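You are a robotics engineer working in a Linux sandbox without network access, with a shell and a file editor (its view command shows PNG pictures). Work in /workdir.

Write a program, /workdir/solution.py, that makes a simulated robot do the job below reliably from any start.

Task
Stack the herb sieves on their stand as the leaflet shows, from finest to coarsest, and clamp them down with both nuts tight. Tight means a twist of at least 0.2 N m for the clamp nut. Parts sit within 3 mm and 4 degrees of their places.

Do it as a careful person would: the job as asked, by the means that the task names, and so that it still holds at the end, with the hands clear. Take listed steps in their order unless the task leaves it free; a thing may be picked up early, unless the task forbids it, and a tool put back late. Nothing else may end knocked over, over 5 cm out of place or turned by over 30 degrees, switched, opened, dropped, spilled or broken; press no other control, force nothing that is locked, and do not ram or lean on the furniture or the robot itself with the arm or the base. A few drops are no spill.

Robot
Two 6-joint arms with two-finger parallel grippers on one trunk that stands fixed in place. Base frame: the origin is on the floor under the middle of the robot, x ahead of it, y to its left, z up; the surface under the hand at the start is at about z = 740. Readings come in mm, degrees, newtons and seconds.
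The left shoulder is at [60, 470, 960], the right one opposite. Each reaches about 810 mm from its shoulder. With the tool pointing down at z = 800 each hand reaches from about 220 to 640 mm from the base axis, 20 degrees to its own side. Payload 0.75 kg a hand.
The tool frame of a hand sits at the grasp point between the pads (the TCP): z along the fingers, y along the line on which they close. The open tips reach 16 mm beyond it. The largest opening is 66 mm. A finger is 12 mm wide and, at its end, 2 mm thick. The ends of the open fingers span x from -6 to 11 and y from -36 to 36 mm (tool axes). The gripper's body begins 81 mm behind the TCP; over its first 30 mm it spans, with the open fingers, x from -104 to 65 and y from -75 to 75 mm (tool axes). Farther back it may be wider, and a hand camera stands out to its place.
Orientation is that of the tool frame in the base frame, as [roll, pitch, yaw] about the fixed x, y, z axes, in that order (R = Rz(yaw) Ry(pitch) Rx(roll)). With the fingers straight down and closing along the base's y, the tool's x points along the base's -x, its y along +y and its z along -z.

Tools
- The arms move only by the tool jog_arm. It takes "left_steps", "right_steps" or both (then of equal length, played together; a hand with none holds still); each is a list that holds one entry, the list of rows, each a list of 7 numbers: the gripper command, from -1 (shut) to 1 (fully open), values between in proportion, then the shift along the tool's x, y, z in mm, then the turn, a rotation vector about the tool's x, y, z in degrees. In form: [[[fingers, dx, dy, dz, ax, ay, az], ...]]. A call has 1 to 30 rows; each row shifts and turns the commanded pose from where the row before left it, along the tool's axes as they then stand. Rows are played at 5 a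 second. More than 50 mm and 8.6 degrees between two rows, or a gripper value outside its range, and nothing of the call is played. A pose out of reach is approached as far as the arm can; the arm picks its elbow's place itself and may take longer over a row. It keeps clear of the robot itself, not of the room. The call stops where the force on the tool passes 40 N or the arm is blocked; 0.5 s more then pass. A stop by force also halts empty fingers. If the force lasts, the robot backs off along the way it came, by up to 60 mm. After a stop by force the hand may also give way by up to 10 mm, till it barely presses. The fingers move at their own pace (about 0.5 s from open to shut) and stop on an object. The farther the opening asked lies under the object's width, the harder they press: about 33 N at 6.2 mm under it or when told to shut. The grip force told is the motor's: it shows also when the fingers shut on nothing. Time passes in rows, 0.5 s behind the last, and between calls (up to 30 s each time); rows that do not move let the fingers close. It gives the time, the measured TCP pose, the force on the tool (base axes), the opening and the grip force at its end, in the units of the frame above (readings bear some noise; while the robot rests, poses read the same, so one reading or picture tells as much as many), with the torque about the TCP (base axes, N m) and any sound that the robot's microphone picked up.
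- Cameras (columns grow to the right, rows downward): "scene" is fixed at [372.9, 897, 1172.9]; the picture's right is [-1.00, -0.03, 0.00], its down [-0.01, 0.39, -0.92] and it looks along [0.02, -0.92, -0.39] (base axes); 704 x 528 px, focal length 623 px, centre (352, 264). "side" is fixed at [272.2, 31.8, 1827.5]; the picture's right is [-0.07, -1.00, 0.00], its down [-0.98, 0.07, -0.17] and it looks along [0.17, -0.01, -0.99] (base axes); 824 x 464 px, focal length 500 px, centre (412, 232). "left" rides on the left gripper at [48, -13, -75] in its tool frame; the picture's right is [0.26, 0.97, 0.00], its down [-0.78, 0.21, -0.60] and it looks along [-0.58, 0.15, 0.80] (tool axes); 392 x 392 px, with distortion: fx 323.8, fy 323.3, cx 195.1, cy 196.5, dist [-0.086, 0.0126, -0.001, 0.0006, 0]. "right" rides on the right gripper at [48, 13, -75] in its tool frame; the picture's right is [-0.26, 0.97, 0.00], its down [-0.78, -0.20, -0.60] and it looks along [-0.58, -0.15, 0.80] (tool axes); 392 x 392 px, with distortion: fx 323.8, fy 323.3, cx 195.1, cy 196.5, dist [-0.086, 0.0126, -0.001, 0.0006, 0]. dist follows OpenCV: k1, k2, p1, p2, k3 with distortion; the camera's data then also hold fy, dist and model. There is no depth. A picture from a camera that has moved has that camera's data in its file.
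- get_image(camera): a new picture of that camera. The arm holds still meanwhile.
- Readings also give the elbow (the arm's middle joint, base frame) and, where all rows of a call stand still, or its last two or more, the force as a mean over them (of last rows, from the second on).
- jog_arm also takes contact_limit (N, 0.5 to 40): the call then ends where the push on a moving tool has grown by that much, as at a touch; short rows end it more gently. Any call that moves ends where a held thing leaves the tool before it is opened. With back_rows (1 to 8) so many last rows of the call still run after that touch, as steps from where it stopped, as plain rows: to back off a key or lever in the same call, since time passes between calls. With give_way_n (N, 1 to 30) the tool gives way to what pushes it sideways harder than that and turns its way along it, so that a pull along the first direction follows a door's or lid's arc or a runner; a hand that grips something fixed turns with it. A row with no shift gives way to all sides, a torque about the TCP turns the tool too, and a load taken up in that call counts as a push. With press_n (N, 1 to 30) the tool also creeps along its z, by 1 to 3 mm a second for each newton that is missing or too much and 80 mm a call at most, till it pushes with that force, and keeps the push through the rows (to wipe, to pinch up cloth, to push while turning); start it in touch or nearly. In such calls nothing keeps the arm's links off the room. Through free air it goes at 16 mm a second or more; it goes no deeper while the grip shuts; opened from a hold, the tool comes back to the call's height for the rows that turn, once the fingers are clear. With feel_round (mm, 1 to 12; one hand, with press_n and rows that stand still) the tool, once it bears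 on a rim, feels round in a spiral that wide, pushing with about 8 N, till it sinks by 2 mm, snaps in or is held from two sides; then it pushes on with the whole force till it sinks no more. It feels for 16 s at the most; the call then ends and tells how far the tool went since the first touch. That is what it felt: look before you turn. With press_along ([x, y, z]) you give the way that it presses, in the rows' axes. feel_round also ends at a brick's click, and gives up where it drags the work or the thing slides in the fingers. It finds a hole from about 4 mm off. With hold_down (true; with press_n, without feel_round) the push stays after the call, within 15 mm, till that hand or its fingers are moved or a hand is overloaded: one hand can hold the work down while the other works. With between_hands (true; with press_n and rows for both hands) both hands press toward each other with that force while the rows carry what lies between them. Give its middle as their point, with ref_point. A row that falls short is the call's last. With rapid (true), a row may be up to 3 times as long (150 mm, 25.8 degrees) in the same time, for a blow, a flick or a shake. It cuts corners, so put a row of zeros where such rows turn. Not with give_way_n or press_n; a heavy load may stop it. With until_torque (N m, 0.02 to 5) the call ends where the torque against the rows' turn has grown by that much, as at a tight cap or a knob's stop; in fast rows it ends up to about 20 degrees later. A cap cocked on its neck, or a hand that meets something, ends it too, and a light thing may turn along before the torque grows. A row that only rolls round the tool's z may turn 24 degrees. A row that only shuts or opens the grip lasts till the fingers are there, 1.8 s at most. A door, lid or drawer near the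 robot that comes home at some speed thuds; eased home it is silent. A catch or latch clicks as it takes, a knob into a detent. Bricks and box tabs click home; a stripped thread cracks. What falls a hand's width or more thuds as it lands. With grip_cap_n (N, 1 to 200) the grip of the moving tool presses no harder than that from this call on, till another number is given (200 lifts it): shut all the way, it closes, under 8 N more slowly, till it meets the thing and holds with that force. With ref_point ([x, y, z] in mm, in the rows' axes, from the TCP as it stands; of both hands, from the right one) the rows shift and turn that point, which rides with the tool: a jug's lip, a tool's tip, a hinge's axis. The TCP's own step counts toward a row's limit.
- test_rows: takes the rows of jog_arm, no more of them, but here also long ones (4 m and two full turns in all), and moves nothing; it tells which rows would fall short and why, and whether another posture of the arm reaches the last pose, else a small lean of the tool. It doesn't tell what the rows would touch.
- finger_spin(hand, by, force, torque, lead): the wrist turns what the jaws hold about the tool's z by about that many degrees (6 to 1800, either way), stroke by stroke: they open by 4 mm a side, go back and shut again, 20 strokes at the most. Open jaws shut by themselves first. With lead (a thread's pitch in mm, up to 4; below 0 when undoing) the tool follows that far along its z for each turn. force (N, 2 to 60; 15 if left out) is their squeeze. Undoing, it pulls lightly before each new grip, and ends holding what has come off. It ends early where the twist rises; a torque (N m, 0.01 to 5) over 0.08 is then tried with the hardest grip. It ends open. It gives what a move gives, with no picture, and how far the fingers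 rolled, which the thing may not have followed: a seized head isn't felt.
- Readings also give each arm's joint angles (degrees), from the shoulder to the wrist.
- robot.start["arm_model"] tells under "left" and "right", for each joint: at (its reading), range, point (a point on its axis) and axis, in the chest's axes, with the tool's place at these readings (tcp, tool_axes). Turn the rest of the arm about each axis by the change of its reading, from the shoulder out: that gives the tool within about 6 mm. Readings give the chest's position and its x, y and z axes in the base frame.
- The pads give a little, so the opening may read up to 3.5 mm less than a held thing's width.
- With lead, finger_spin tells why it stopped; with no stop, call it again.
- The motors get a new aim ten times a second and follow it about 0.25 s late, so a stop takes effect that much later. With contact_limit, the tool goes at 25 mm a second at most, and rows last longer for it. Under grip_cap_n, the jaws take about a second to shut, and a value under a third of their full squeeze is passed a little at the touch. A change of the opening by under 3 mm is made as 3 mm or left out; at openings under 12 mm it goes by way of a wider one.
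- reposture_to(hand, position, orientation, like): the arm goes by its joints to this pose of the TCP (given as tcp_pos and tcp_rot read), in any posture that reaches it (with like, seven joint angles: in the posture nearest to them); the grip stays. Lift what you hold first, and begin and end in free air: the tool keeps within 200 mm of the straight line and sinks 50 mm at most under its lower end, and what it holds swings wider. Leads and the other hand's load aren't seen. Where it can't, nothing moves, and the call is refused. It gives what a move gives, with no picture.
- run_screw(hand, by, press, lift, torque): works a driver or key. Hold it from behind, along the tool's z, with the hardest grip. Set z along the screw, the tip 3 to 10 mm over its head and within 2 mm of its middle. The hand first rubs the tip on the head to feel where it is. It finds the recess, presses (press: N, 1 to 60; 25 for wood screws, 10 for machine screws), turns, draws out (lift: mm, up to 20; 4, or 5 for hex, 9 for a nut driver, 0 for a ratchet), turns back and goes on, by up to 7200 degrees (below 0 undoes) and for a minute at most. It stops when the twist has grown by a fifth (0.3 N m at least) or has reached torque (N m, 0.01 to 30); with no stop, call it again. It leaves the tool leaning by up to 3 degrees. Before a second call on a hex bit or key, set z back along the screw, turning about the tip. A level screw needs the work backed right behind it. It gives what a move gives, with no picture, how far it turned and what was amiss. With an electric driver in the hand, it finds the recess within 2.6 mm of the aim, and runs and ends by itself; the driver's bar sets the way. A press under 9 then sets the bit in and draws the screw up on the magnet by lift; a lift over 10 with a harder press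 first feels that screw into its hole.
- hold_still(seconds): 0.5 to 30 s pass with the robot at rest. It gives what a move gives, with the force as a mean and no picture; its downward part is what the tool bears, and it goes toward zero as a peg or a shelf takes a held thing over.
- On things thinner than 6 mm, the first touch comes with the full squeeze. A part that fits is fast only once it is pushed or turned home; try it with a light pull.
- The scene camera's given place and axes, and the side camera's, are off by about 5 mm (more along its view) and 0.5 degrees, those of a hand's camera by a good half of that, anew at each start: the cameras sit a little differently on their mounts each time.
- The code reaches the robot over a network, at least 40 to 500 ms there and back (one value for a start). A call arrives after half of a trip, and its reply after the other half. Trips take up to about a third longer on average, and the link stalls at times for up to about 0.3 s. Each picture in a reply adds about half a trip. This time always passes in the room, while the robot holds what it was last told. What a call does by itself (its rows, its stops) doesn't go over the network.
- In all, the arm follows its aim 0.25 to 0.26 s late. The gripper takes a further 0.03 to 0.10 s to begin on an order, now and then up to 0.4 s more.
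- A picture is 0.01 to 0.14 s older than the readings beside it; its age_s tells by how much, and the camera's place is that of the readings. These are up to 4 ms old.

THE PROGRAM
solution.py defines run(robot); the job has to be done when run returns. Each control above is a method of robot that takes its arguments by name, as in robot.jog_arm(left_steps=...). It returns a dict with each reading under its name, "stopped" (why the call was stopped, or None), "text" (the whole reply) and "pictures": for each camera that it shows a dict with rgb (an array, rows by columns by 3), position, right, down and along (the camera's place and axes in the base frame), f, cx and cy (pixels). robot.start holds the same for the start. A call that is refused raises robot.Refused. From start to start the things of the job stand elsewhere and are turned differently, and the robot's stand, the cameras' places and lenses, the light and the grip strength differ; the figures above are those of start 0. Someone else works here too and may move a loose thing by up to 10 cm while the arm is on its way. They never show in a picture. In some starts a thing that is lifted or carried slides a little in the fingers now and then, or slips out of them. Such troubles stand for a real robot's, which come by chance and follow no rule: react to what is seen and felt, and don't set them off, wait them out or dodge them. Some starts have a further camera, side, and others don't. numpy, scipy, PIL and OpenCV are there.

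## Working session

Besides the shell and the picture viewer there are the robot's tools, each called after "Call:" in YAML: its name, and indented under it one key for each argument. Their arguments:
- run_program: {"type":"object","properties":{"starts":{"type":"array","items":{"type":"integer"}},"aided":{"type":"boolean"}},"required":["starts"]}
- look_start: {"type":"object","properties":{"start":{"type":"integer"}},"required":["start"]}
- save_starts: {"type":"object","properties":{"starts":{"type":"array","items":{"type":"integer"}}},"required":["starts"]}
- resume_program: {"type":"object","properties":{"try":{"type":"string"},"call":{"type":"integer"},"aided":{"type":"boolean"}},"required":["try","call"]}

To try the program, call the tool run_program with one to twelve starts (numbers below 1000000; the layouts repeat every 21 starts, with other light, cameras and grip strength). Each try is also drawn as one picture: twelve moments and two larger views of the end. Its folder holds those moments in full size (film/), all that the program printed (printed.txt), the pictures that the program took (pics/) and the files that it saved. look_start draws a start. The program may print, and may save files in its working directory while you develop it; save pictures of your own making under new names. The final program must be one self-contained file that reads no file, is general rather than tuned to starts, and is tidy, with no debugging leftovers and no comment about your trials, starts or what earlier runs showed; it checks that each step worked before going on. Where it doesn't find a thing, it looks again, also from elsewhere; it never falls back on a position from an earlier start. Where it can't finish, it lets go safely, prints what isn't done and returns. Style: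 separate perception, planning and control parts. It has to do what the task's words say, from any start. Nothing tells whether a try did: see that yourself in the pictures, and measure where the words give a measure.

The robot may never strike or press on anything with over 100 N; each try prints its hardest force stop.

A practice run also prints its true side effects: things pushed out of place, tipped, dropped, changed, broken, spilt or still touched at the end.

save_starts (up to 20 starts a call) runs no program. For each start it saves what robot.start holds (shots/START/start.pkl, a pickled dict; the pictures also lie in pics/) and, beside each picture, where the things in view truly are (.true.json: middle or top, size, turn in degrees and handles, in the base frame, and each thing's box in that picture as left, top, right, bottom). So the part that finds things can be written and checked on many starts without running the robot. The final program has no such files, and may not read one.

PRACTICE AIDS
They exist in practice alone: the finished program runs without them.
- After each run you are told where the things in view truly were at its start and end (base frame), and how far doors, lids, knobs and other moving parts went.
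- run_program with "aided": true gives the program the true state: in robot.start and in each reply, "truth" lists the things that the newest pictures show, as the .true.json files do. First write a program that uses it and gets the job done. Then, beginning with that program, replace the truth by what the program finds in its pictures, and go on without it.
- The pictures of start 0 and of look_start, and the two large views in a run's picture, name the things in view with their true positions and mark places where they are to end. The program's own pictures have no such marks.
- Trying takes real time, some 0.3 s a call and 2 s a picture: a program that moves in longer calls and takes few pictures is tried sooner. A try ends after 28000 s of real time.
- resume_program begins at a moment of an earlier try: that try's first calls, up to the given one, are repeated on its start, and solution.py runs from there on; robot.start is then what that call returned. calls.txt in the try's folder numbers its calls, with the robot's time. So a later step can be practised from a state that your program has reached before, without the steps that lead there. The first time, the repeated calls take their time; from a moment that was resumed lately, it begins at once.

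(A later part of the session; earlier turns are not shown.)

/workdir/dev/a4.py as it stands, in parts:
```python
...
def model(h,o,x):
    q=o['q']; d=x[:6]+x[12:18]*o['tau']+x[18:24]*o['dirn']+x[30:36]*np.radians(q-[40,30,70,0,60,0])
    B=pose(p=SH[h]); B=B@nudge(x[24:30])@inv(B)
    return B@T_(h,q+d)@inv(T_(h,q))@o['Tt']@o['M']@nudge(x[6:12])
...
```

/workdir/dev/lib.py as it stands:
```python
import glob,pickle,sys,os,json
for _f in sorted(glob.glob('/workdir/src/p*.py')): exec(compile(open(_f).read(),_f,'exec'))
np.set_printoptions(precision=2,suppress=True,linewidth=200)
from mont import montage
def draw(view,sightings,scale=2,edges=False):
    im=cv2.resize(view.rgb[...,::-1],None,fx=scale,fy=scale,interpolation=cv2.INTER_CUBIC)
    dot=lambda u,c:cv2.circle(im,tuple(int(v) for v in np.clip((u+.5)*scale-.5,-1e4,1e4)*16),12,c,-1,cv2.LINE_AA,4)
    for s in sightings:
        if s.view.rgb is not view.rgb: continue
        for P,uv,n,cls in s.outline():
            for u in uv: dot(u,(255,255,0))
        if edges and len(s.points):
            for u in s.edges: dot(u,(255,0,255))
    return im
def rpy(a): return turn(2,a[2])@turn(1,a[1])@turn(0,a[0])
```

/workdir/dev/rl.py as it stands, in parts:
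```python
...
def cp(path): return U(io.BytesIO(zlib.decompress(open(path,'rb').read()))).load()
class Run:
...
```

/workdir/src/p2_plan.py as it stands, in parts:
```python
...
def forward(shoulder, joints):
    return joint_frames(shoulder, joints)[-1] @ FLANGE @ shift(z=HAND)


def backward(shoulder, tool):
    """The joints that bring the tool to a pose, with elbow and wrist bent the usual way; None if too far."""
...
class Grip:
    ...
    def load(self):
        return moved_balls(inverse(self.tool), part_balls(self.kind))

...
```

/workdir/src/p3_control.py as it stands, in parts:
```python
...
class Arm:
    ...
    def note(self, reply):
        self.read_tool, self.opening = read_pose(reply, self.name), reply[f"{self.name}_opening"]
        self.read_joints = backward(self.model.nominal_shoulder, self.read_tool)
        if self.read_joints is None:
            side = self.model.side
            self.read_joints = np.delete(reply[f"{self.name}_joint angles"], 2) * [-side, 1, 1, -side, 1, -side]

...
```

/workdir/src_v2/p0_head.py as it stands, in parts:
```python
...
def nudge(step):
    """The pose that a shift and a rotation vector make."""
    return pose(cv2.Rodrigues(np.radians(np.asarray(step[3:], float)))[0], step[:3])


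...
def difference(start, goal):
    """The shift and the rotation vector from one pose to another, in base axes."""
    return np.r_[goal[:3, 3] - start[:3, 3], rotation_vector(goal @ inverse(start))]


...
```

```bash
cd /workdir && sed -n 330,660p src/p1_see.py
```

```text
    def match(self, width):
        """Pairs each point of the outline with the likeliest edge near it."""
        pixels, exact, quality, contrast = self.probe(width)
        best = np.arange(len(pixels)), (quality * np.sqrt(contrast) * np.exp(-0.5 * (exact / width) ** 2)).argmax(1)
        good = quality[best] > 0.15
        self.edges = (pixels + self.normals * exact[best][:, None])[good]
        self.points, self.normals, self.weights = self.points[good], self.normals[good], quality[best][good]

    def misfit(self, relative, moved=0.0):
        return ((self.view.project(transform(relative, self.points + moved)) - self.edges) * self.normals).sum(1)

    def hits(self):
        return int((np.abs(self.misfit(self.in_camera())) < 1.2).sum()) if len(self.points) else 0

    def linearised(self, slacks):
        """The points' misfits, and how they change with each part of these slacks, counted in spreads."""
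        relative = self.in_camera()
        misfit = self.misfit(relative)
        slope = np.array([self.misfit(relative, step) - misfit for step in np.eye(3) * 0.01]).T * 100
        levers, to_thing = np.zeros((6, 6 * len(slacks))), inverse(compose(self.chain))
        for sign, chain in ((1, self.chain), (-1, self.view.chain)):
            frame = to_thing
            for link in chain:
                frame = frame @ matrix_of(link)
                if isinstance(link, Slack) and link in slacks:
                    axes, lever = frame[:3, :3], np.zeros((6, 6))
                    lever[:3, :3], lever[3:, 3:], lever[:3, 3:] = axes, axes, np.radians(np.cross(frame[:3, 3], axes.T).T)
                    levers[:, 6 * slacks.index(link):][:, :6] += sign * lever * link.spread
        return misfit, np.c_[slope, np.radians(np.cross(self.points, slope))] @ levers

    def trust(self):
        """The weight of one point. Neighbours err alike, so an outline counts for at most 40 points of 0.5 px."""
        return min(1.0, 40 / max(len(self.points), 1)) / 0.5 ** 2


def in_spreads(slacks):
    return np.concatenate([slack.value / np.maximum(slack.spread, 1e-9) for slack in slacks])


def move_slacks(slacks, step):
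    for slack, part in zip(slacks, step.reshape(-1, 6)):
        slack.value = slack.value + slack.spread * part


def adjust(sightings, slacks, scales):
    """Sets the slacks so that the outlines meet the edges matched to them. One robust step for each scale (px)."""
    for scale in scales:
        normal, pull = np.eye(6 * len(slacks)), in_spreads(slacks)
        for sighting in sightings:
            if len(sighting.points):
                misfit, jacobian = sighting.linearised(slacks)
                weights = sighting.trust() * sighting.weights / (1 + (misfit / scale) ** 2) ** 2
                normal += jacobian.T @ (jacobian * weights[:, None])
                pull += jacobian.T @ (weights * misfit)
        move_slacks(slacks, -np.linalg.solve(normal, pull))


def seek(sightings, slacks, width, scatter=1.0, trials=300):
    """Tries many settings of the slacks, so as not to settle on the wrong one of several like edges."""
    jacobians, nearest, qualities, trusts = [], [], [], []
    for sighting in sightings:
        _, exact, quality, contrast = sighting.probe(width)
        if sighting.expected:
            quality = quality * ramp(contrast, -0.15, 0.25)
            distance = np.abs(np.arange(-width, width + 0.1, 0.5)[:, None] - exact[:, None])
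            best = (quality[:, None] / (1 + distance ** 2)).argmax(2)
            jacobians.append(sighting.linearised(slacks)[1])
            nearest.append(np.take_along_axis(exact, best, 1))
            qualities.append(np.take_along_axis(quality, best, 1))
            trusts.append(np.full(sighting.expected, sighting.trust()))
    if not jacobians:
        return
    jacobian, nearest, quality, trust = (np.concatenate(arrays) for arrays in (jacobians, nearest, qualities, trusts))
    start = in_spreads(slacks)
    steps = np.random.default_rng(0).normal(size=(trials, len(start))) * np.linspace(0, 1.5 * scatter, trials)[:, None]
    solver = np.linalg.inv(0.5 * jacobian.T @ (jacobian * trust[:, None]) + np.eye(len(start)))
    for scale in np.geomspace(width / 3, 0.9, 16):
        offsets = steps @ jacobian.T
        cells = np.arange(len(trust)), np.clip(np.round(2 * (offsets + width)).astype(int), 0, nearest.shape[1] - 1)
        misfit = nearest[cells] - offsets
        weights = trust * quality[cells] / (1 + (misfit / scale) ** 2) ** 2
        steps += ((weights * misfit) @ jacobian - start - steps) @ solver
    move_slacks(slacks, steps[(0.5 * weights.sum(1) - 0.5 * ((start + steps) ** 2).sum(1)).argmax()])


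def fit(sightings, slacks, widths=(6, 3, 2)):
    """Matches and adjusts in turn, with ever narrower searches."""
    for width in widths:
        for sighting in sightings:
            sighting.match(width)
        adjust(sightings, slacks, [width, max(0.7, width * 0.4)])


def home_in(sightings, slacks, width):
    """Finds the best of all nearby fits."""
    seek(sightings, slacks, width)
    seek(sightings, slacks, 5, scatter=0.3)
    fit(sightings, slacks, (2, 2))


def home_in_from(starts, sightings, slacks):
    """Homes in from one start of the first slack after another, till a fit is convincing, and keeps the best."""
    fits, others = [], [slack.value for slack in slacks[1:]]
    for start in starts:
        for slack, value in zip(slacks, [np.array(start, float)] + others):
            slack.value = value
        home_in(sightings, slacks, 20)
        fits.append((sum(s.hits() for s in sightings) - in_spreads(slacks) @ in_spreads(slacks), [slack.value for slack in slacks]))
        if all(shown_well(sighting, share=0.9, least=0) for sighting in sightings):
            break
    for slack, value in zip(slacks, max(fits, key=lambda found: found[0])[1]):
        slack.value = value
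    fit(sightings, slacks, (2,))


def shown_well(*sightings, share=0.45, least=25):
    return sum(s.hits() for s in sightings) >= max(least, share * sum(s.expected for s in sightings))


PLAY = {"ring": (1.2, 1.2, 0.2, 0.15, 0.15, 0), "bar": (0.7, 0.7, 0.7, 1, 1, 0.7), "nut": (0.3, 0.3, 0.5, 0.5, 0.5, 0)}  # in the seats


class StackFit:
    """The stand and the parts in their seats on it, and maybe one loose part, fitted to some views at once."""

    def __init__(self, views, place, seats):
        self.views, self.stand = views, [place, Slack(3, 3, 0.7, 0.15, 0.15, 1.5)]
        self.slacks = [self.stand[1]] + [view.hand[-2] for view in views]
        self.parts = [(kind, NESTED[kind], self.stand + [seat, Slack(*PLAY.get(kind, PLAY["ring"]))]) for kind, seat in seats]
        self.sightings, self.loose = [], []

    def layers(self, view):
        """Sightings of the parts and then of the stand, each less what hides it."""
        eye, stand = compose(view.chain), self.stand
        layers = [(compose(chain)[2, 3] + (kind in CLAMP) * (1000 + BAR_TOP), shape, chain) for kind, shape, chain in self.parts]
        for rod in (stand + [shift(x=offset)] for offset in (ROD_OFFSET, -ROD_OFFSET)):
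            in_front = apart(compose(rod), eye) < apart(compose(stand), eye)
            layers += [(1000 + TABLE + ROD_TOP, THREAD, rod), (1000 + TABLE if in_front else 2, SHAFT, rod)]
        layers += [(1, [SEAT], stand), (0, [PLATE], stand)]
        sightings = {}
        for index, (_, shape, chain) in sorted(enumerate(layers), key=lambda layer: -layer[1][0]):
            sightings[index] = Sighting(view, shape, chain)
            view = view.behind(sightings[index].corners())
        return [sightings[index] for index in range(len(layers))]

    def find(self, loose=None, slack=None, starts=()):
        """Does the fit and tells whether everything showed well. The loose part (kind, shape, chain) becomes the first."""
        slacks = self.slacks + [chain[-1] for _, _, chain in self.parts]
        if loose:
            self.parts.insert(0, loose)
            slacks.append(slack)
        seek([sighting for view in self.views for sighting in self.layers(view)[bool(loose):]], self.slacks, 12)
        if loose:
            home_in_from(starts, [self.layers(view)[0] for view in self.views], [slack, self.slacks[1]])
        layers = [self.layers(view) for view in self.views]
        self.sightings, self.loose = sum(layers, []), [own[0] for own in layers if loose]
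        fit(self.sightings, slacks, (4, 2, 2))
        return shown_well(*self.sightings, least=80) and (not loose or shown_well(*self.loose))

    def place(self, index=0):
        return compose(self.parts[index][2])

    def on_stand(self, index=0):
        """A part's pose in the stand's frame."""
        return inverse(compose(self.stand)) @ self.place(index)


# ---------------------------------------------------------------------------------------------
# Perception: finding the things
# ---------------------------------------------------------------------------------------------

BLOBS = {  # the colour class that gives a thing away, and the height and width of that patch
    **{colour: (colour, 16.0, 2 * RING_RADIUS) for colour in SIEVES},
    "pan": ("grey", RING_HEIGHT, 2 * RING_RADIUS), "lid": ("grey", LID_TOP, 2 * RING_RADIUS),
    "nut": ("grey", NUT_HEIGHT, 2 * NUT_RADIUS), "bar": ("dark", BAR_TOP - 5, BAR_LENGTH * 0.8),
    "stand": ("dark", SEAT_TOP - 4, 2 * SEAT_RADIUS), "plate": ("grey", PLATE_TOP, PLATE_LENGTH)}
OBLONG = ("bar", "stand")


def seeds(view, kind):
    """Rough poses on the table of the patches that could be this kind of thing."""
    colour, height, width = BLOBS[kind]
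    mask = ((view.map(colour) > 0.5) & (view.hidden < 0.5)).astype(np.uint8)
    stats = cv2.connectedComponentsWithStats(cv2.morphologyEx(mask, cv2.MORPH_CLOSE, np.ones((3, 3))))[2][1:]
    for left, top, columns, rows, area in stats:
        place = view.on_level([[left + columns / 2, top + rows / 2]], TABLE + height)[0]
        distance = np.linalg.norm(place - compose(view.chain)[:3, 3])
        size = width * view.focal[0] / distance
        if distance < 800 and 0.45 < max(columns, rows) / size < 1.9 and area > 0.04 * size ** 2:
            yield standing(place[0], place[1])


def slide_to_colours(view, shape, guess, reach, scales=(1.0,), yaws=(0.0,)):
    """The pose near a guess at which the outline best encloses its colours. Reach is in mm."""
    camera = compose(view.chain)
    middle = transform(inverse(camera), guess[:3, 3])
    reach = min(reach * view.focal[0] / max(middle[2], 30.0), 90.0)
    band = max(1.5, reach / 10)
    moves = np.stack(np.meshgrid(*[np.linspace(-reach, reach, 15)] * 2), -1).reshape(-1, 2)
    best_score, best = -1.0, guess
    for yaw, scale in itertools.product(yaws, scales):
        trial = guess @ turn(2, yaw)
        trial[:3, 3] = transform(camera, middle / scale)
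        score = np.zeros(len(moves))
        for _, pixels, normals, colour in Sighting(view, shape, [trial]).outline():
            if colour and len(pixels):
                probes, out = moves[:, None] + pixels[::2], band * normals[::2]
                member = view.map(colour)
                score += (sample(member, probes - out) * (1 - sample(member, probes + out)) * view.shows(probes)).sum(1)
        if score.max() > best_score:
            best_score, best = score.max(), trial
            aside = np.append(moves[score.argmax()] / view.focal * middle[2], 0)
            best[:3, 3] = transform(camera, (middle + aside) / scale)
    return best


def looks_real(sighting, kind):
    """Whether enough of a fitted outline was found, with the table round it and the right inside."""
    view, pieces = sighting.view, list(sighting.outline())
    whole = sum(len(piece[0]) for piece in pieces)
    if sighting.expected < 0.5 * whole or sighting.hits() < max(14, 0.55 * sighting.expected):
        return False
    _, pixels, normals, _ = pieces[0]
    outside = pixels + normals * max(3.0, 0.08 * np.ptp(pixels, axis=0).max())
    if sample(view.map("wood"), outside)[view.shows(outside)].sum() < 0.2 * len(pixels):
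        return False
    if kind in ("pan", "lid"):
        middle = view.pixels(transform(compose(sighting.chain), circle(5.0, KNOB_TOP - 3, 8)[0]))
        return view.shows(middle).all() and (sample(view.map("dark"), middle).mean() > 0.5) == (kind == "lid")
    return True


def sight(view, kind, guess, reach, calibrated=True, any_yaw=False):
    """Fits one thing that stands on the table near a guess. Gives the sighting, or None."""
    yaws = (np.arange(0, 180, 7.5) if any_yaw else (-6, 0, 6)) if kind in OBLONG else (0,)
    found = slide_to_colours(view, SHAPES[kind], guess, reach, (1.0,) if calibrated else (0.87, 1.0, 1.15), yaws)
    if calibrated:
        eye, ray = compose(view.chain)[:3, 3], found[:3, 3] - compose(view.chain)[:3, 3]
        found[:3, 3] = eye + ray * (guess[2, 3] - eye[2]) / min(ray[2], -1.0)
    loose = (1.0, 0.3, 0.3) if calibrated else (30.0, 4.0, 4.0)
    slack = Slack(25, 25, *loose, 8 * (kind in OBLONG))
    sighting = Sighting(view, SHAPES[kind], [found, slack])
    fit([sighting], [slack], (8, 5, 3, 2))
    return sighting if looks_real(sighting, kind) and abs(slack.value[2]) < 4 * loose[0] else None


def detect(view, kinds, calibrated=True):
    """All sightings of these kinds of things on the table in a view, as (kind, sighting)."""
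    found = []
    for kind in kinds:
        for guess in seeds(view, kind):
            sighting = sight(view, kind, guess, 0.35 * BLOBS[kind][2], calibrated, any_yaw=True)
            if sighting and not any(kind == other and apart(place_of(sighting), place_of(seen)) < 15 for other, seen in found):
                found.append((kind, sighting))
    return found


def find_stack(view, seats):
    """The pose of the stand, wherever a view shows it with these parts in their seats, or None."""
    for guess in seeds(view, "plate"):
        for reach, yaws in ((70, np.arange(0, 180, 7.5)), (15, (-4, -2, 0, 2, 4))):
            guess = standing(*view.on_level(view.pixels(transform(guess, (0, 0, PLATE_TOP))), TABLE + PLATE_TOP)[0, :2], yaw=yaw_of(guess))
            guess = slide_to_colours(view, [PLATE], guess, reach, yaws=yaws)
        seen = StackFit([view], level(guess), seats)
        if seen.find():
            return compose(seen.stand)
    return None


def place_of(sighting):
    return compose(sighting.chain)


def apart(a, b):
    return math.hypot(a[0, 3] - b[0, 3], a[1, 3] - b[1, 3])


def level(matrix, z=TABLE):
    return standing(matrix[0, 3], matrix[1, 3], z, yaw_of(matrix))


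def agreeing(sightings, radius):
    """Groups sightings by place, the best supported group first."""
    groups = []
    while sightings:
        near = [[b for b in sightings if apart(place_of(a), place_of(b)) < radius] for a in sightings]
        groups.append(sorted(max(near, key=lambda group: sum(s.hits() for s in group)), key=Sighting.hits, reverse=True))
        sightings = [s for s in sightings if s not in groups[-1]]
    return groups


def sight_fingers(views):
    """Finds a hand's fingers against the wood in its own views. That tells how its camera sits."""
    views = sorted(views, key=lambda view: -view.map("wood")[view.size[1] // 4:].sum())[:5]
    steady = copy.copy(views[0])
    steady.linear, steady.hidden = np.median([view.linear for view in views], axis=0), 0 * steady.hidden
    steady.maps = {"finger": 1 - np.max([view.map("wood") * ramp(view.light, -0.7, -0.4) for view in views], axis=0)}
    slack = Slack(0.4, 0.4, 0.8, 0.3, 0.3, 0.3)
    sighting = Sighting(steady, finger_shape(steady.opening), steady.hand + [slack])
    fit([sighting], [steady.chain[-2], slack], (28, 20, 12, 6, 3, 2))
    return sighting


def calibrate(views, slacks, fixed, kinds, calibrated):
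    """Fits the arms' slacks and the things' places to all views, and to the fixed sightings, at once.

    Gives the kind, pose and sightings of each thing found.
    """
    seen = [pair for view in views for pair in detect(view, kinds, calibrated)]
    things, slacks = [], slacks + [view.hand[-2] for view in views]
    for kind in kinds:
        groups = agreeing([s for k, s in seen if k == kind], 20 if calibrated else 150)
        for group in groups[:2 if kind == "nut" else 1]:
            chain = [level(place_of(group[0])), Slack(300, 300, 0, 0, 0, 30 * (kind in OBLONG))]
            for sighting in group:
                turned_by = yaw_of(place_of(sighting)) - yaw_of(chain[0])
                sighting.points = transform(turn(2, turned_by - wrap(turned_by, 180) * (kind in OBLONG)), sighting.points)
                sighting.chain = chain
            things.append((kind, chain, group))
            slacks.append(chain[1])
    sightings = fixed + [sighting for _, _, group in things for sighting in group]
    adjust(sightings, slacks, (4, 2) if calibrated else (200, 60, 20, 8, 4, 2))
    fit(sightings, slacks, (3, 2))
    return [(kind, compose(chain), group) for kind, chain, group in things]
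```

```bash
cd /workdir && ls runs | tail -8; for r in runs/030_*; do echo $r; grep -E "draw|haul|!" $r/report.txt | cut -c1-170; done
```

```text
029_start10
029_start2
029_start3
029_start5
029_start6
030_start2
030_start4
030_start6
runs/030_start2
105 # haul [375.   0.] [(90, 50), (90, 50)]
120 #   draw [-2.1 -4.3  0.   0.   0.   4.8]
121 #   draw [ 0.4 -3.1  0.   0.   0.   4.4]
122 #   draw [ 0.9 -3.1  0.   0.   0.   3.5]
123 #   draw [ 0.8 -3.   0.   0.   0.   3.4]
878 # haul [513.2  81.9] [(90, 50), (90, 50)]
895 #   draw [10.3  5.6  0.   0.   0.  -1.7]
896 #   draw [ 0.8  0.3  0.   0.   0.  -0.9]
runs/030_start4
53 #   ! the bar has moved
89 # haul [375.   0.] [(90, 50), (90, 50)]
102 #   draw [ 0.5 -1.6  0.   0.   0.   0.1]
853 # haul [575.   33.8] [(90, 50), (90, 50)]
869 #   draw [11.2  1.8  0.   0.   0.  -2.5]
870 #   draw [ 2.8  4.1  0.   0.   0.  -2.3]
871 #   draw [ 2.1  4.4  0.   0.   0.  -2.6]
872 #   draw [ 0.5  4.   0.   0.   0.  -2.8]
runs/030_start6
125 # haul [411.5 -43.7] [(110, 50), (90, 50)]
139 #   draw [ 0.5  4.6  0.   0.   0.  -4.9]
140 #   draw [ 1.2  4.1  0.   0.   0.  -4.5]
142 #   ! an arm cannot reach far enough
142 # haul [375.   0.] [(90, 50), (90, 50)]
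156 #   draw [-0.3  3.6  0.   0.   0.  -4.2]
157 #   draw [-0.3  3.5  0.   0.   0.  -4. ]
158 #   draw [-0.2  3.3  0.   0.   0.  -3.8]
159 #   draw [-0.2  3.2  0.   0.   0.  -3.7]
939 # haul [ 485.  -132.1] [(90, 50), (90, 50)]
955 #   draw [  7.1 -10.5   0.    0.    0.    4.9]
956 #   draw [ 0.4 -4.7  0.   0.   0.   3.1]
957 #   draw [-2.2 -1.9  0.   0.   0.   2.6]
958 #   draw [-2.4 -2.1  0.   0.   0.   2.8]
963 # haul [ 521.1 -174.8] [(110, 50), (75, 55)]
976 #   draw [  5.1 -11.2   0.    0.    0.    7. ]
977 #   draw [-0.6 -6.   0.   0.   0.   6. ]
978 #   draw [-2.7 -5.7  0.   0.   0.   4.9]
982 #   ! a move was stopped: stopped in row 8 (left hand): the force on the tool passed its limit at 40 N (the readings are from after the stop); the commanded pose is n
991 #   ! the stack does not look right
997 #   ! the stack does not look right
1003 #   ! the stack does not look right
1009 #   ! the stack does not look right
1015 #   ! the stack does not look right
1021 #   ! the stack does not look right
```

```bash
cd /workdir && cat > /tmp/a1.py <<'E'
import pickle,sys,numpy as np
np.set_printoptions(precision=1,suppress=True,linewidth=200)
log=pickle.load(open(f'runs/{sys.argv[1]}/log.pkl','rb'))
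for i in range(int(sys.argv[2]),int(sys.argv[3])):
    n,k,o=log[i]
    if n=='jog_arm':
        print(i,len(k.get('left_steps',k.get('right_steps'))[0]),*[np.array(o[f'{a}_{q}']) for a in('left','right') for q in('tcp_pos','tcp_rot','contact_force')],o['left_opening'],o['right_opening'],[ (t['centre'],t.get('turn')) for t in o.get('truth',[]) if t['name']=='sieve stand'])
E
python3 /tmp/a1.py 030_start2 117 127; python3 /tmp/a1.py 030_start6 972 984
```

```text
117 2 [523.  149.7 833.8] [-172.7   49.9   78. ] [-4.3  0.2 -0.9] [517.2  17.3 827.6] [-176.6   48.2  -90.2] [-3.4 -2.5  1. ] 27.5 27.5 [([520.0, 80.0, 847.0], None)]
118 2 [522.6 149.9 833.8] [-172.7   49.9   77.9] [1.4 0.9 0. ] [516.9  17.2 827.6] [-176.8   48.2  -90.3] [-8.4 -4.6  0.2] 7.6 7.8 [([520.0, 80.0, 847.0], None)]
119 30 [390.9  71.3 834.7] [-173.4   49.6   78.7] [15.7 -9.4 -5.7] [371.3 -66.9 823. ] [-177.4   46.4  -89.3] [12.5 14.7 -6.1] 7.6 7.6 [([383.0, 3.0, 847.0], None)]
120 1 [390.8  71.3 834.7] [-173.4   49.6   78.6] [15.8 -8.2 -6.3] [371.2 -66.9 823. ] [-177.4   46.4  -89.3] [12.5 14.4 -6.7] 7.6 7.6 [([383.0, 2.0, 847.0], None)]
121 6 [387.7  70.1 834.8] [-174.    49.6   82.3] [15.6 -8.1 -6.2] [369.9 -67.7 823.3] [-177.5   46.2  -85.3] [-7.1  1.1  0.4] 7.6 7.6 [([381.0, 2.0, 848.0], None)]
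122 6 [386.   70.1 834.6] [-173.2   49.5   86.9] [15.7 -6.3 -6.1] [371.1 -67.1 822.6] [-178.3   46.   -81.9] [-9.3  1.4  0. ] 7.6 7.6 [([381.0, 2.0, 847.0], None)]
123 7 [385.7  69.9 834.6] [-173.4   49.6   89.9] [14.8 -5.1 -6.4] [371.6 -66.9 822.4] [-178.6   46.2  -79.1] [-10.2  -0.4  -1.4] 7.8 7.6 [([381.0, 2.0, 847.0], None)]
124 2 [385.8  69.9 834.5] [-173.4   49.6   90. ] [ 5.3 -4.3  0.1] [371.8 -66.5 822.2] [-178.6   46.6  -79.3] [3.3 4.  0.1] 7.8 7.6 [([381.0, 2.0, 847.0], None)]
125 2 [386.1  70.3 834. ] [-173.7   49.3   89.7] [ 4.7 -3.8 -2.2] [371.2 -67.6 821.3] [-178.8   46.1  -79.3] [ 0.7 -0.4 -0.8] 27.8 27.5 [([381.0, 2.0, 847.0], None)]
126 13 [393.3 125.4 833.3] [-174.2   49.    89.2] [ 9.1 -6.  -7.7] [ 379.6 -123.4  817.9] [-179.6   45.9  -79.6] [ 9.1  6.5 -8.4] 27.8 27.5 [([381.0, 2.0, 847.0], None)]
972 2 [481.9 -53.9 848.8] [178.6  49.1 112.8] [-4.6  5.2 -0.1] [ 507.1 -239.4  825.9] [176.3  57.7 -74.5] [11.3  1.3 -5.9] 27.8 27.8 [([482.0, -118.0, 847.0], None)]
973 12 [482.1 -55.  850.5] [178.5  49.2 112.6] [-7.9  6.4  0.8] [ 491.  -189.3  823. ] [176.   57.5 -75.4] [16.2  3.2 -8.5] 27.8 27.8 [([482.0, -118.0, 847.0], None)]
974 2 [482.1 -55.1 850.7] [178.5  49.2 112.6] [-6.7  5.2  0.7] [ 489.7 -189.7  824.2] [175.9  57.6 -75.2] [ 0.3  0.7 -1.9] 27.8 27.8 [([482.0, -118.0, 847.0], None)]
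975 2 [480.7 -56.1 850.8] [178.8  49.2 112.6] [-6.2  5.2 -0.2] [ 489.6 -189.4  824.6] [176.1  57.7 -74.9] [-2.9 -0.8 -0.1] 7.7 7.7 [([482.0, -118.0, 847.0], None)]
976 14 [ 518.  -101.6  847.8] [179.1  47.8 114.4] [-23.6  27.2   5.1] [ 513.2 -222.1  824.3] [176.2  57.7 -70.9] [-19.3   3.1   3.3] 2.9 7.7 [([508.0, -151.0, 847.0], None)]
977 9 [ 523.3 -106.9  847. ] [178.3  47.8 120.3] [-22.3  28.1   3. ] [ 519.6 -227.4  824.3] [176.5  58.6 -64.2] [-26.5   0.2   4.1] 2.6 7.7 [([512.0, -155.0, 847.0], None)]
978 9 [ 524.9 -106.4  847.3] [177.5  48.2 124.9] [ 24.2 -25.1  -6.8] [ 522.3 -228.5  824.5] [176.8  58.7 -58.6] [-32.6  -1.3   6.2] 2.2 7.7 [([513.0, -156.0, 847.0], None)]
979 8 [ 525.1 -105.9  847.6] [177.3  48.7 126.5] [-5.   5.7 -0.5] [ 523.9 -228.9  824.4] [177.3  58.9 -56.3] [ 2.  -1.8  0.9] 2.2 7.7 [([514.0, -156.0, 847.0], None)]
980 2 [ 525.  -106.   847.7] [177.3  48.7 126.5] [-4.9  6.6 -0.1] [ 523.8 -229.   824.5] [177.3  58.9 -56.3] [2.1 0.  0.6] 2.2 7.7 [([514.0, -156.0, 847.0], None)]
981 2 [533.1 -99.3 847.7] [176.8  48.6 126.9] [-4.   7.1  0.3] [ 523.6 -228.7  825.1] [177.1  59.  -56.4] [-18.1  -3.1   3.3] 27.8 27.8 [([514.0, -156.0, 847.0], None)]
982 13 [497.5 -56.9 843.1] [176.7  48.  126.8] [ 14.  -16.6  -5.7] [ 544.7 -274.5  822.2] [176.7  59.1 -56.5] [-23.7  -1.5   3.5] 28.2 27.8 [([514.0, -156.0, 847.0], None)]
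983 2 [497.7 -56.8 843.3] [176.5  48.  126.6] [ 4.3 -4.4  1.1] [ 544.9 -274.5  822.4] [176.8  59.1 -56.4] [-23.   -1.7   4. ] 65.9 27.8 [([514.0, -156.0, 847.0], None)]
```

```bash
cd /workdir && python3 /tmp/a1.py 030_start2 891 900; python3 /tmp/a1.py 030_start4 866 875;  python3 /tmp/a1.py 030_start6 952 961
```

```text
891 13 [389.3  69.2 833.4] [-173.2   49.6   78. ] [ 3.8 -2.7  0.6] [368.2 -69.3 822. ] [-177.7   46.5  -94.7] [-5.9 -6.8  4.4] 27.5 27.8 [([383.0, 1.0, 847.0], None)]
892 2 [389.2  69.3 833.3] [-173.1   49.6   78. ] [ 3.8 -1.8 -0.1] [368.8 -68.  823.3] [-178.    47.   -95.4] [ 1.9  2.1 -1.3] 27.5 27.8 [([383.0, 1.0, 847.0], None)]
893 2 [389.6  68.7 833.9] [-173.5   49.9   77.8] [ 2.9 -3.   0.9] [368.4 -67.5 823.7] [-178.    47.2  -95.3] [-0.7  1.1 -0.8] 7.6 7.8 [([382.0, 2.0, 847.0], None)]
894 30 [508.5 135.  832.9] [-172.4   50.2   81.7] [-18.8   4.4   1.8] [506.7  17.8 824.9] [-179.6   48.4  -91.8] [-23.9 -19.5   8.1] 7.6 4.1 [([508.0, 67.0, 847.0], None)]
895 1 [508.6 135.1 832.9] [-172.4   50.2   81.7] [-19.    4.    1.7] [506.8  17.9 824.9] [-179.6   48.4  -91.8] [-23.7 -19.    7.6] 7.6 4.1 [([508.0, 67.0, 847.0], None)]
896 8 [519.  140.4 832.8] [-172.3   50.2   80.3] [-22.4   4.8   3. ] [515.4  23.3 825.5] [-179.    48.8  -93. ] [-23.8 -20.9   8.7] 7.6 4.1 [([518.0, 72.0, 847.0], None)]
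897 2 [518.7 140.4 833. ] [-172.2   50.3   80.2] [-8.7  3.2  0. ] [515.2  23.4 825.5] [-179.5   48.5  -93.3] [-20.9 -16.4   3.3] 7.6 3.8 [([517.0, 72.0, 847.0], None)]
898 2 [519.  140.  834.5] [-172.4   50.4   79.9] [-11.6   3.9   1. ] [516.8  23.2 827.1] [-179.3   49.   -93.2] [-13.5 -10.7   2.3] 27.5 27.8 [([517.0, 72.0, 847.0], None)]
899 13 [537.9 189.5 835.1] [-172.8   51.1   79.4] [-13.9   2.4   3.1] [515.2 -32.5 818.6] [179.3  48.2 -93.8] [14.6 11.1 -7.2] 27.5 27.8 [([517.0, 72.0, 847.0], None)]
866 2 [382.8  63.5 843.6] [-171.    53.7  100.9] [ 3.9 -3.3 -6.3] [361.8 -64.  825.5] [-171.8   48.   -84.8] [ 1.9  0.5 -0.6] 27.8 27.7 [([374.0, 1.0, 847.0], None)]
867 2 [382.7  63.5 843.7] [-171.    53.7  100.8] [ 3.8 -4.  -0.9] [361.2 -63.9 825.6] [-171.5   48.1  -84.6] [ 1.6 -1.6  1. ] 7.7 7.7 [([374.0, 1.0, 847.0], None)]
868 30 [529.   81.3 836.9] [-168.9   51.7  100.6] [-24.   10.    4.3] [520.9 -29.3 821.5] [-173.2   48.2  -84.5] [-21.3 -14.5   7.3] 7.5 4.2 [([526.0, 20.0, 847.0], None)]
869 7 [558.1  86.3 835.8] [-169.1   51.4  100.6] [-23.9   8.9   4.9] [552.6 -23.8 821.3] [-173.1   48.1  -84.5] [-23.3 -16.1   5.8] 7.5 4.1 [([556.0, 25.0, 847.0], None)]
870 8 [566.6  83.2 835.3] [-168.7   50.9   98.4] [-23.7   9.1   5.2] [560.6 -24.  822.3] [-171.5   48.   -85.2] [-7.  -3.5 -3.3] 5.5 4.1 [([564.0, 25.0, 847.0], None)]
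871 8 [567.1  83.4 835.3] [-168.    51.2   96.9] [-13.2   4.5   5. ] [561.5 -24.  822. ] [-173.    48.3  -88.2] [-4.7 -6.   0.4] 5.3 4.1 [([565.0, 25.0, 847.0], None)]
872 9 [568.8  83.8 835.7] [-168.5   51.5   94.1] [-22.6   5.6   2.7] [563.  -22.9 822.3] [-172.5   48.5  -90.2] [ 8.8  1.3 -0.8] 5.2 4.1 [([566.0, 25.0, 847.0], None)]
873 2 [568.3  84.5 835.8] [-168.2   51.5   94. ] [-21.3   9.7   2.8] [562.8 -23.2 822.2] [-173.    48.6  -90.6] [-19.5 -14.    4.4] 5.2 4.1 [([566.0, 25.0, 847.0], None)]
874 2 [569.8  83.9 837.7] [-168.7   51.7   93.7] [-18.6   6.6   2.5] [565.7 -24.5 822.9] [-172.3   48.7  -90.3] [-6.2 -5.6  2.5] 28.2 28.0 [([566.0, 25.0, 847.0], None)]
952 2 [366.1  63.8 833. ] [-179.8   50.6   93. ] [-1.1  1.2 -0.5] [386.2 -67.  839.3] [175.3  52.  -75.4] [ 3.5  2.5 -3.3] 27.8 27.5 [([372.0, 1.0, 847.0], None)]
953 2 [364.9  63.8 832.8] [-179.8   50.6   92.8] [0.3 1.  1.6] [385.7 -67.  839.6] [175.3  52.1 -75.2] [-2.8 -1.1  0.1] 7.7 7.7 [([373.0, 1.0, 847.0], None)]
954 30 [474.3 -57.  825.9] [-178.    48.9   90.8] [-24.1  24.9   5. ] [ 477.2 -177.6  840.4] [175.8  53.2 -75.7] [-16.7  -0.5   2.9] 3.8 7.7 [([473.0, -108.0, 847.0], None)]
955 2 [476.1 -58.4 825.9] [-178.1   48.9   90.7] [-20.9  21.8   5.3] [ 478.1 -178.7  840.2] [175.9  53.2 -75.5] [-14.8   1.1   2.1] 3.8 7.7 [([474.0, -110.0, 847.0], None)]
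956 9 [481.  -64.4 825.7] [-179.2   48.7   93.4] [-6.3  9.4 -3.3] [ 486.4 -184.6  840.6] [175.7  53.6 -71.4] [-19.   -1.1   4.5] 3.8 7.7 [([480.0, -115.0, 847.0], None)]
957 8 [482.9 -67.1 825.4] [-179.2   48.7   96.3] [13.3 -6.7 -5.5] [ 489.4 -187.7  840.5] [176.2  53.6 -68.4] [-22.3  -1.6   4.2] 3.8 7.7 [([482.0, -118.0, 847.0], None)]
958 8 [483.1 -67.  825.7] [-179.9   49.    98.5] [ 16.6 -11.9  -9. ] [ 489.3 -187.6  840.7] [176.1  53.8 -66.1] [-24.1  -2.1   4. ] 3.8 7.7 [([482.0, -118.0, 847.0], None)]
959 2 [482.9 -67.  825.9] [-179.8   49.2   98.4] [-1.4  0.6 -0.4] [ 489.1 -187.8  840.8] [176.4  53.9 -65.6] [-9.8 -4.5  0. ] 3.8 7.7 [([482.0, -118.0, 847.0], None)]
960 2 [484.6 -64.9 826.2] [-179.4   49.1   98.9] [-9.3  8.3  1.7] [ 490.  -185.9  842.3] [176.8  54.4 -65.6] [1.2 0.1 0.8] 27.8 27.8 [([482.0, -118.0, 847.0], None)]
```

```bash
cd /workdir && cat dev/rl.py dev/d7.py dev/dry.py; ls runs/030_start4/cp*
```

```text
"""Loads a logged run with the calibration of its first checkpoint."""
from lib import *
import lib,io,zlib
NAME={'pan':'catch pan','lid':'sieve lid','bar':'clamp bar','nut':'clamp nut','stand':'sieve stand',**{c:c+' sieve' for c in SIEVES}}
MID={'pan':13,'lid':13.5,'bar':15.5,'nut':9,'stand':107,**{c:13 for c in SIEVES}}
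class U(pickle.Unpickler):
    def persistent_load(s,i): return None if i=='robot' else lib.__dict__[i[2:]]
def cp(path): return U(io.BytesIO(zlib.decompress(open(path,'rb').read()))).load()
class Run:
    def __init__(s,run,base=None):
        s.dir=f'/workdir/runs/{run}'; s.log=pickle.load(open(s.dir+'/log.pkl','rb'))
        s.job=cp(base or sorted(glob.glob(s.dir+'/cp*.bin'))[0])
        s.reports=[(int(f[1:5]),*f[6:-4].split('_')) for f in sorted(os.listdir(s.dir)) if f.endswith('.jpg')]
    def view(s,i):
        n,k,o=s.log[i]; assert n=='get_image'; rd=next(o for _,_,o in s.log[i::-1] if 'left_tcp_pos' in o)
        a=s.job.arms[k['camera']=='right']; a.note(rd); a.play=None; p=o['pictures'][a.name]
        v=s.job.rig.view(a,(p,a.chain(camera_pose(p)@inverse(a.model.mount[1])),a.opening)); v.arm=a; v.truth=o.get('truth',[]); return v
    def true(s,i,kind,near=None):
        for n,k,o in s.log[i::-1]:
            T=[t for t in o.get('truth',[]) if t['name']==NAME[kind]] if n in('get_image','start') else []
            if T: return T[0] if near is None else min(T,key=lambda t:np.linalg.norm(near-t['centre']))
def mid(kind,place): return transform(place,[0,0,MID[kind]])
from rl import *
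r=Run(sys.argv[1]); cps=[int(f[-8:-4]) for f in sorted(glob.glob(r.dir+'/cp*.bin'))]
for i in range(cps[int(sys.argv[2])],cps[int(sys.argv[3])]+1):
    n,k,o=r.log[i]; T={t['name']:t for t in o.get('truth',[])}
    s=T.get('sieve stand')
    line=f"{i} {n[:3]} {list(o.get('pictures',{}))} {o.get('time')} op {o.get('left_opening')} {o.get('right_opening')}"
    if s: line+=f" {s['centre']} {s['yaw']} t{s['tilt']} "+' '.join('%+.0f%+.0f'%tuple(np.subtract(T[NAME[k]]['centre'],s['centre'])[:2]) for k in STACK_ORDER if NAME[k] in T)
    print(line)
"""Dry run of the job with perception replaced by the truth."""
import sys,os; sys.path.insert(0,'/workdir/dev')
import mock,t4,lib,truth
from lib import *
G=lib.__dict__
def setup(n):
    robot=mock.Mock(n); w,_=t4.true_world(n); job=Job(robot); job.world=w
    for a in job.arms: a.friction.state[:]=[0,.03]; a.wood=np.array([.2,-.4])
    jog=robot.jog_arm; calls=[0,0]
    def j(**k):
        o=jog(**k); calls[0]+=1; calls[1]+=max(len(v[0]) for v in k.values() if isinstance(v,list))
        for a in job.arms:
            if a.asked_opening>0: o[a.name+'_opening']=a.asked_opening
            else: o[a.name+'_opening']=job.held[a][1].width if job.held[a] else job._w
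        return o
    robot.jog_arm=j
    take=job.take
    def take2(thing,move): job._w=move.grip.width; take(thing,move); job._w=8
    job.take=take2; job.confirm=lambda a,t:True; job._w=8
    class V:
        def __init__(s,a): s.hand=[a.tool(),Slack(0,0,0,0,0,0),np.eye(4)]
        def behind(s,*a): return s
    job.rig.view=lambda a,t=None:V(a)
    job.in_hand=lambda a:inverse(job.held[a][1].tool)
    def find(s,loose=None,*a):
        if loose: s.parts.insert(0,loose)
        return True
    StackFit.find=find
    notes=[]; G['report']=G['checkpoint']=lambda *a:None; G['TRIES']=1; G['note']=lambda *a:notes.append(' '.join(map(str,a)))
    for a in job.arms: job.rig.move({a:[a.model.solve(mirrored(a,*SURVEY[-1]))]})
    return job,calls,notes
def go(n,skip):
    job,calls,notes=setup(n); G['begin']=lambda r:job; job.done=1; job.search=lambda t:None; job.give_up=lambda:notes.append('FAIL')
    job.rig.robot.Refused=KeyboardInterrupt
    def roll(arm,angle,*a,**k):
        job._w=25; job.rig.step({arm:[arm.joints()+[0,0,0,0,0,angle]]}); return .4
    job.rig.roll=roll
    rh=job.rods_held
    def rods_held(g): job._w=8; return rh(g)
    job.rods_held=rods_held
    if skip:
        job.done=9
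        for k in STACK_ORDER: job.world.one(k).seat=shift(z=LEVELS[k])
        job.world.place_stand(job.world.one('stand').place)
    G['print']=lambda s:s.startswith('Stop') and notes.append('FAIL '+s[:130])
    run(None); print(n,calls,end=' ')
    print('; '.join(x for x in notes if not x.startswith((' ','rods','end')) and (os.environ.get('A') or x.startswith(('carry','FAIL')) or ' 4' in x or ' 5' in x and 'haul' not in x)))
if __name__=='__main__':
    np.set_printoptions(precision=0,legacy='1.25')
    for n in map(int,sys.argv[2:]): go(n,sys.argv[1]=='end')
runs/030_start4/cp0047.bin
runs/030_start4/cp0107.bin
runs/030_start4/cp0146.bin
runs/030_start4/cp0195.bin
runs/030_start4/cp0236.bin
runs/030_start4/cp0276.bin
runs/030_start4/cp0312.bin
runs/030_start4/cp0348.bin
runs/030_start4/cp0379.bin
runs/030_start4/cp0420.bin
runs/030_start4/cp0477.bin
runs/030_start4/cp0521.bin
runs/030_start4/cp0572.bin
runs/030_start4/cp0647.bin
runs/030_start4/cp0781.bin
runs/030_start4/cp0853.bin
runs/030_start4/cp0877.bin
runs/030_start4/cp0885.bin
runs/030_start4/cp0887.bin
```

```bash
cd /workdir/dev && cat > k1.py <<'E'
from rl import *
np.set_printoptions(precision=2,suppress=True,linewidth=200)
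def jac(sh,q):
    t=forward(sh,q); return np.array([difference(t,forward(sh,q+s)) for s in np.eye(6)*.01]).T*100  # mm/deg, deg/deg
for run,c0,c1 in [('030_start4',853,877),('030_start2',878,899),('030_start6',939,961),('030_start4',47,107)]:
    r=Run(run); job=cp(f'{r.dir}/cp{c0:04d}.bin'); X=[];Y=[]
    for i in range(c0+1,c1):
        n,k,o=r.log[i]
        if n!='jog_arm': continue
        for a in job.arms:
            for row in k.get(a.name+'_steps',[[]])[0]: a.command=a.command@nudge(row[1:])
            a.note(o); q=backward(a.model.nominal_shoulder,a.command)
            J=jac(a.model.nominal_shoulder,a.read_joints)
            F=np.array(o[a.name+'_contact_force']); T=np.array(o[a.name+'_wrist_torque'])
            tau=(J[:3].T@F)/1000*57.3+J[3:].T@T
            X.append(q-a.read_joints); Y.append(-tau)
            if a.asked_opening is not None and a.opening<9 and len(k.get(a.name+'_steps',[[]])[0])>5 and c0>100: print(' ',i,a.name,(q-a.read_joints),tau, F)
    X=np.array(X);Y=np.array(Y)
    print(run,[tuple(np.polyfit(X[:,j],Y[:,j],1).round(2))+(np.corrcoef(X[:,j],Y[:,j])[0,1].round(2),) for j in range(6)]); print(job.arms[0].friction.state.T, job.arms[1].friction.state.T)
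E
OMP_NUM_THREADS=1 python3 k1.py | sed 's/np.float64//g'
```

```text
  868 left [ 1.32 -0.12 -0.19 -0.23 -1.08  0.4 ] [-4.27  0.55  5.46  1.08  4.34 -0.12] [-24.   10.    4.3]
  868 right [-0.55  0.01 -0.13  0.53 -1.16 -0.78] [ 2.35 -1.1   4.41 -0.59  3.73  0.17] [-21.3 -14.5   7.3]
  869 left [ 1.23 -0.22 -0.07 -0.04 -1.05  0.19] [-4.41  0.07  4.51  0.64  4.48 -0.11] [-23.9   8.9   4.9]
  869 right [-0.49 -0.55  1.05  1.02 -1.49 -1.43] [ 2.1  -0.    4.58 -0.63  4.21  0.14] [-23.3 -16.1   5.8]
  870 left [ 1.82 -0.66  0.98 -0.6  -1.47  1.29] [-4.37 -0.02  4.    0.47  4.72 -0.11] [-23.7   9.1   5.2]
  870 right [-0.38 -1.54  0.58  0.89 -1.26 -0.27] [ 1.57  3.44  3.29 -0.72  1.71 -0.03] [-7.  -3.5 -3.3]
  871 left [ 2.19 -0.45  0.34  0.01 -1.36  1.17] [-2.94 -1.1   1.6  -0.08  2.99 -0.1 ] [-13.2   4.5   5. ]
  871 right [ 0.21 -1.76  1.29  0.88 -2.35 -0.78] [-0.74  0.92  1.78 -0.34  1.2   0.11] [-4.7 -6.   0.4]
  872 left [ 2.54 -0.4   0.21  0.28 -1.04  0.83] [-5.78  1.27  3.85  0.04  4.64 -0.13] [-22.6   5.6   2.7]
  872 right [ 0.83 -1.81  1.29  0.68 -2.21 -0.47] [-2.94 -0.18 -1.3  -0.24 -1.23 -0.04] [ 8.8  1.3 -0.8]
030_start4 [((1.81), (0.22), (0.67)), ((1.51), (0.35), (0.71)), ((1.65), (-1.63), (0.33)), ((0.14), (-0.05), (0.22)), ((1.75), (0.57), (0.43)), ((0.04), (0.01), (0.31))]
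[[-0.45 -0.94  0.58 -0.14 -0.18 -0.08]
 [ 0.16  0.81  0.36  0.1   0.11  0.17]] [[ 0.35 -0.45  0.64  0.53 -0.5  -0.15]
 [ 0.16  0.75  0.29  0.13  0.22  0.08]]
  894 left [ 1.68 -0.34  0.39 -0.4  -0.37  0.4 ] [-4.11  1.26  4.53  0.89  3.45  0.03] [-18.8   4.4   1.8]
  894 right [-0.71  0.08 -0.14  0.64 -1.09 -1.34] [ 2.62 -1.01  4.96 -0.6   4.54  0.24] [-23.9 -19.5   8.1]
  896 left [ 1.55 -0.45  0.6  -0.49 -0.62  0.44] [-4.97  1.06  4.92  0.69  4.28  0.02] [-22.4   4.8   3. ]
  896 right [-0.62 -0.13  0.21  0.46 -1.43 -1.18] [ 2.16 -1.31  4.72 -0.48  4.74  0.22] [-23.8 -20.9   8.7]
030_start2 [((2.21), (0.43), (0.69)), ((1.85), (0.68), (0.68)), ((1.85), (-2.0), (0.34)), ((0.23), (0.03), (0.27)), ((2.65), (0.21), (0.55)), ((0.06), (-0.05), (0.47))]
[[-0.11 -1.59  1.72 -0.6  -0.88  0.23]
 [ 0.2   0.68  0.2   0.19  0.03  0.09]] [[-0.28 -0.52  0.36 -0.22 -0.06 -0.09]
 [ 0.16  0.65  0.31  0.23  0.26  0.03]]
  954 left [-0.15  0.1  -0.85 -0.26 -0.75  0.3 ] [-1.98  1.17  6.39  1.02  4.88 -0.16] [-24.1  24.9   5. ]
  954 right [-2.48 -0.09  0.35 -0.24 -0.32 -0.46] [ 4.39  0.24  3.82 -0.57  2.9  -0.06] [-16.7  -0.5   2.9]
  956 left [-0.6  -1.67  0.13 -0.63 -1.44 -0.29] [ 0.38  3.83  4.07  0.8   1.88 -0.07] [-6.3  9.4 -3.3]
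  956 right [-2.7  -0.23  0.48 -0.36 -0.66 -0.58] [ 4.71 -0.16  4.03 -0.32  3.61 -0.02] [-19.   -1.1   4.5]
  957 left [-0.97 -2.22  1.18 -1.   -1.68  0.16] [ 4.01  2.09 -1.05  0.24 -2.03 -0.06] [13.3 -6.7 -5.5]
  957 right [-2.74 -0.17  0.39 -0.34 -0.51 -0.47] [ 5.31  0.32  4.83 -0.52  4.07 -0.03] [-22.3  -1.6   4.2]
  958 left [-1.16 -2.32  1.28 -1.05 -0.97  0.09] [ 3.53  3.57 -1.33  0.14 -2.5  -0.01] [ 16.6 -11.9  -9. ]
  958 right [-2.72 -0.33  0.64 -0.3  -0.93 -0.47] [ 5.63  0.62  5.24 -0.59  4.38 -0.06] [-24.1  -2.1   4. ]
030_start6 [((1.95), (0.26), (0.85)), ((1.64), (0.01), (0.78)), ((2.86), (-2.42), (0.51)), ((0.42), (0.05), (0.4)), ((1.98), (0.23), (0.41)), ((0.01), (0.01), (0.06))]
[[-0.08 -0.89  0.2  -0.   -0.15 -0.33]
 [ 0.17  0.8   0.28  0.12  0.07  0.12]] [[-0.25 -0.54  0.59  0.49  0.19 -1.42]
 [ 0.15  0.83  0.46  0.18  0.09  0.12]]
030_start4 [((0.23), (-0.02), (0.07)), ((1.72), (-0.03), (0.75)), ((2.3), (-0.39), (0.41)), ((-0.01), (-0.02), (-0.02)), ((1.43), (0.16), (0.35)), ((0.02), (0.01), (0.19))]
[[-0.47 -0.25 -0.27  0.66  0.15 -0.69]
 [ 0.04  0.44  0.25  0.13  0.16  0.17]] [[ 0.67  0.92 -0.43 -0.39  0.04  0.52]
 [ 0.14  0.58  0.19  0.13  0.31  0.34]]
```

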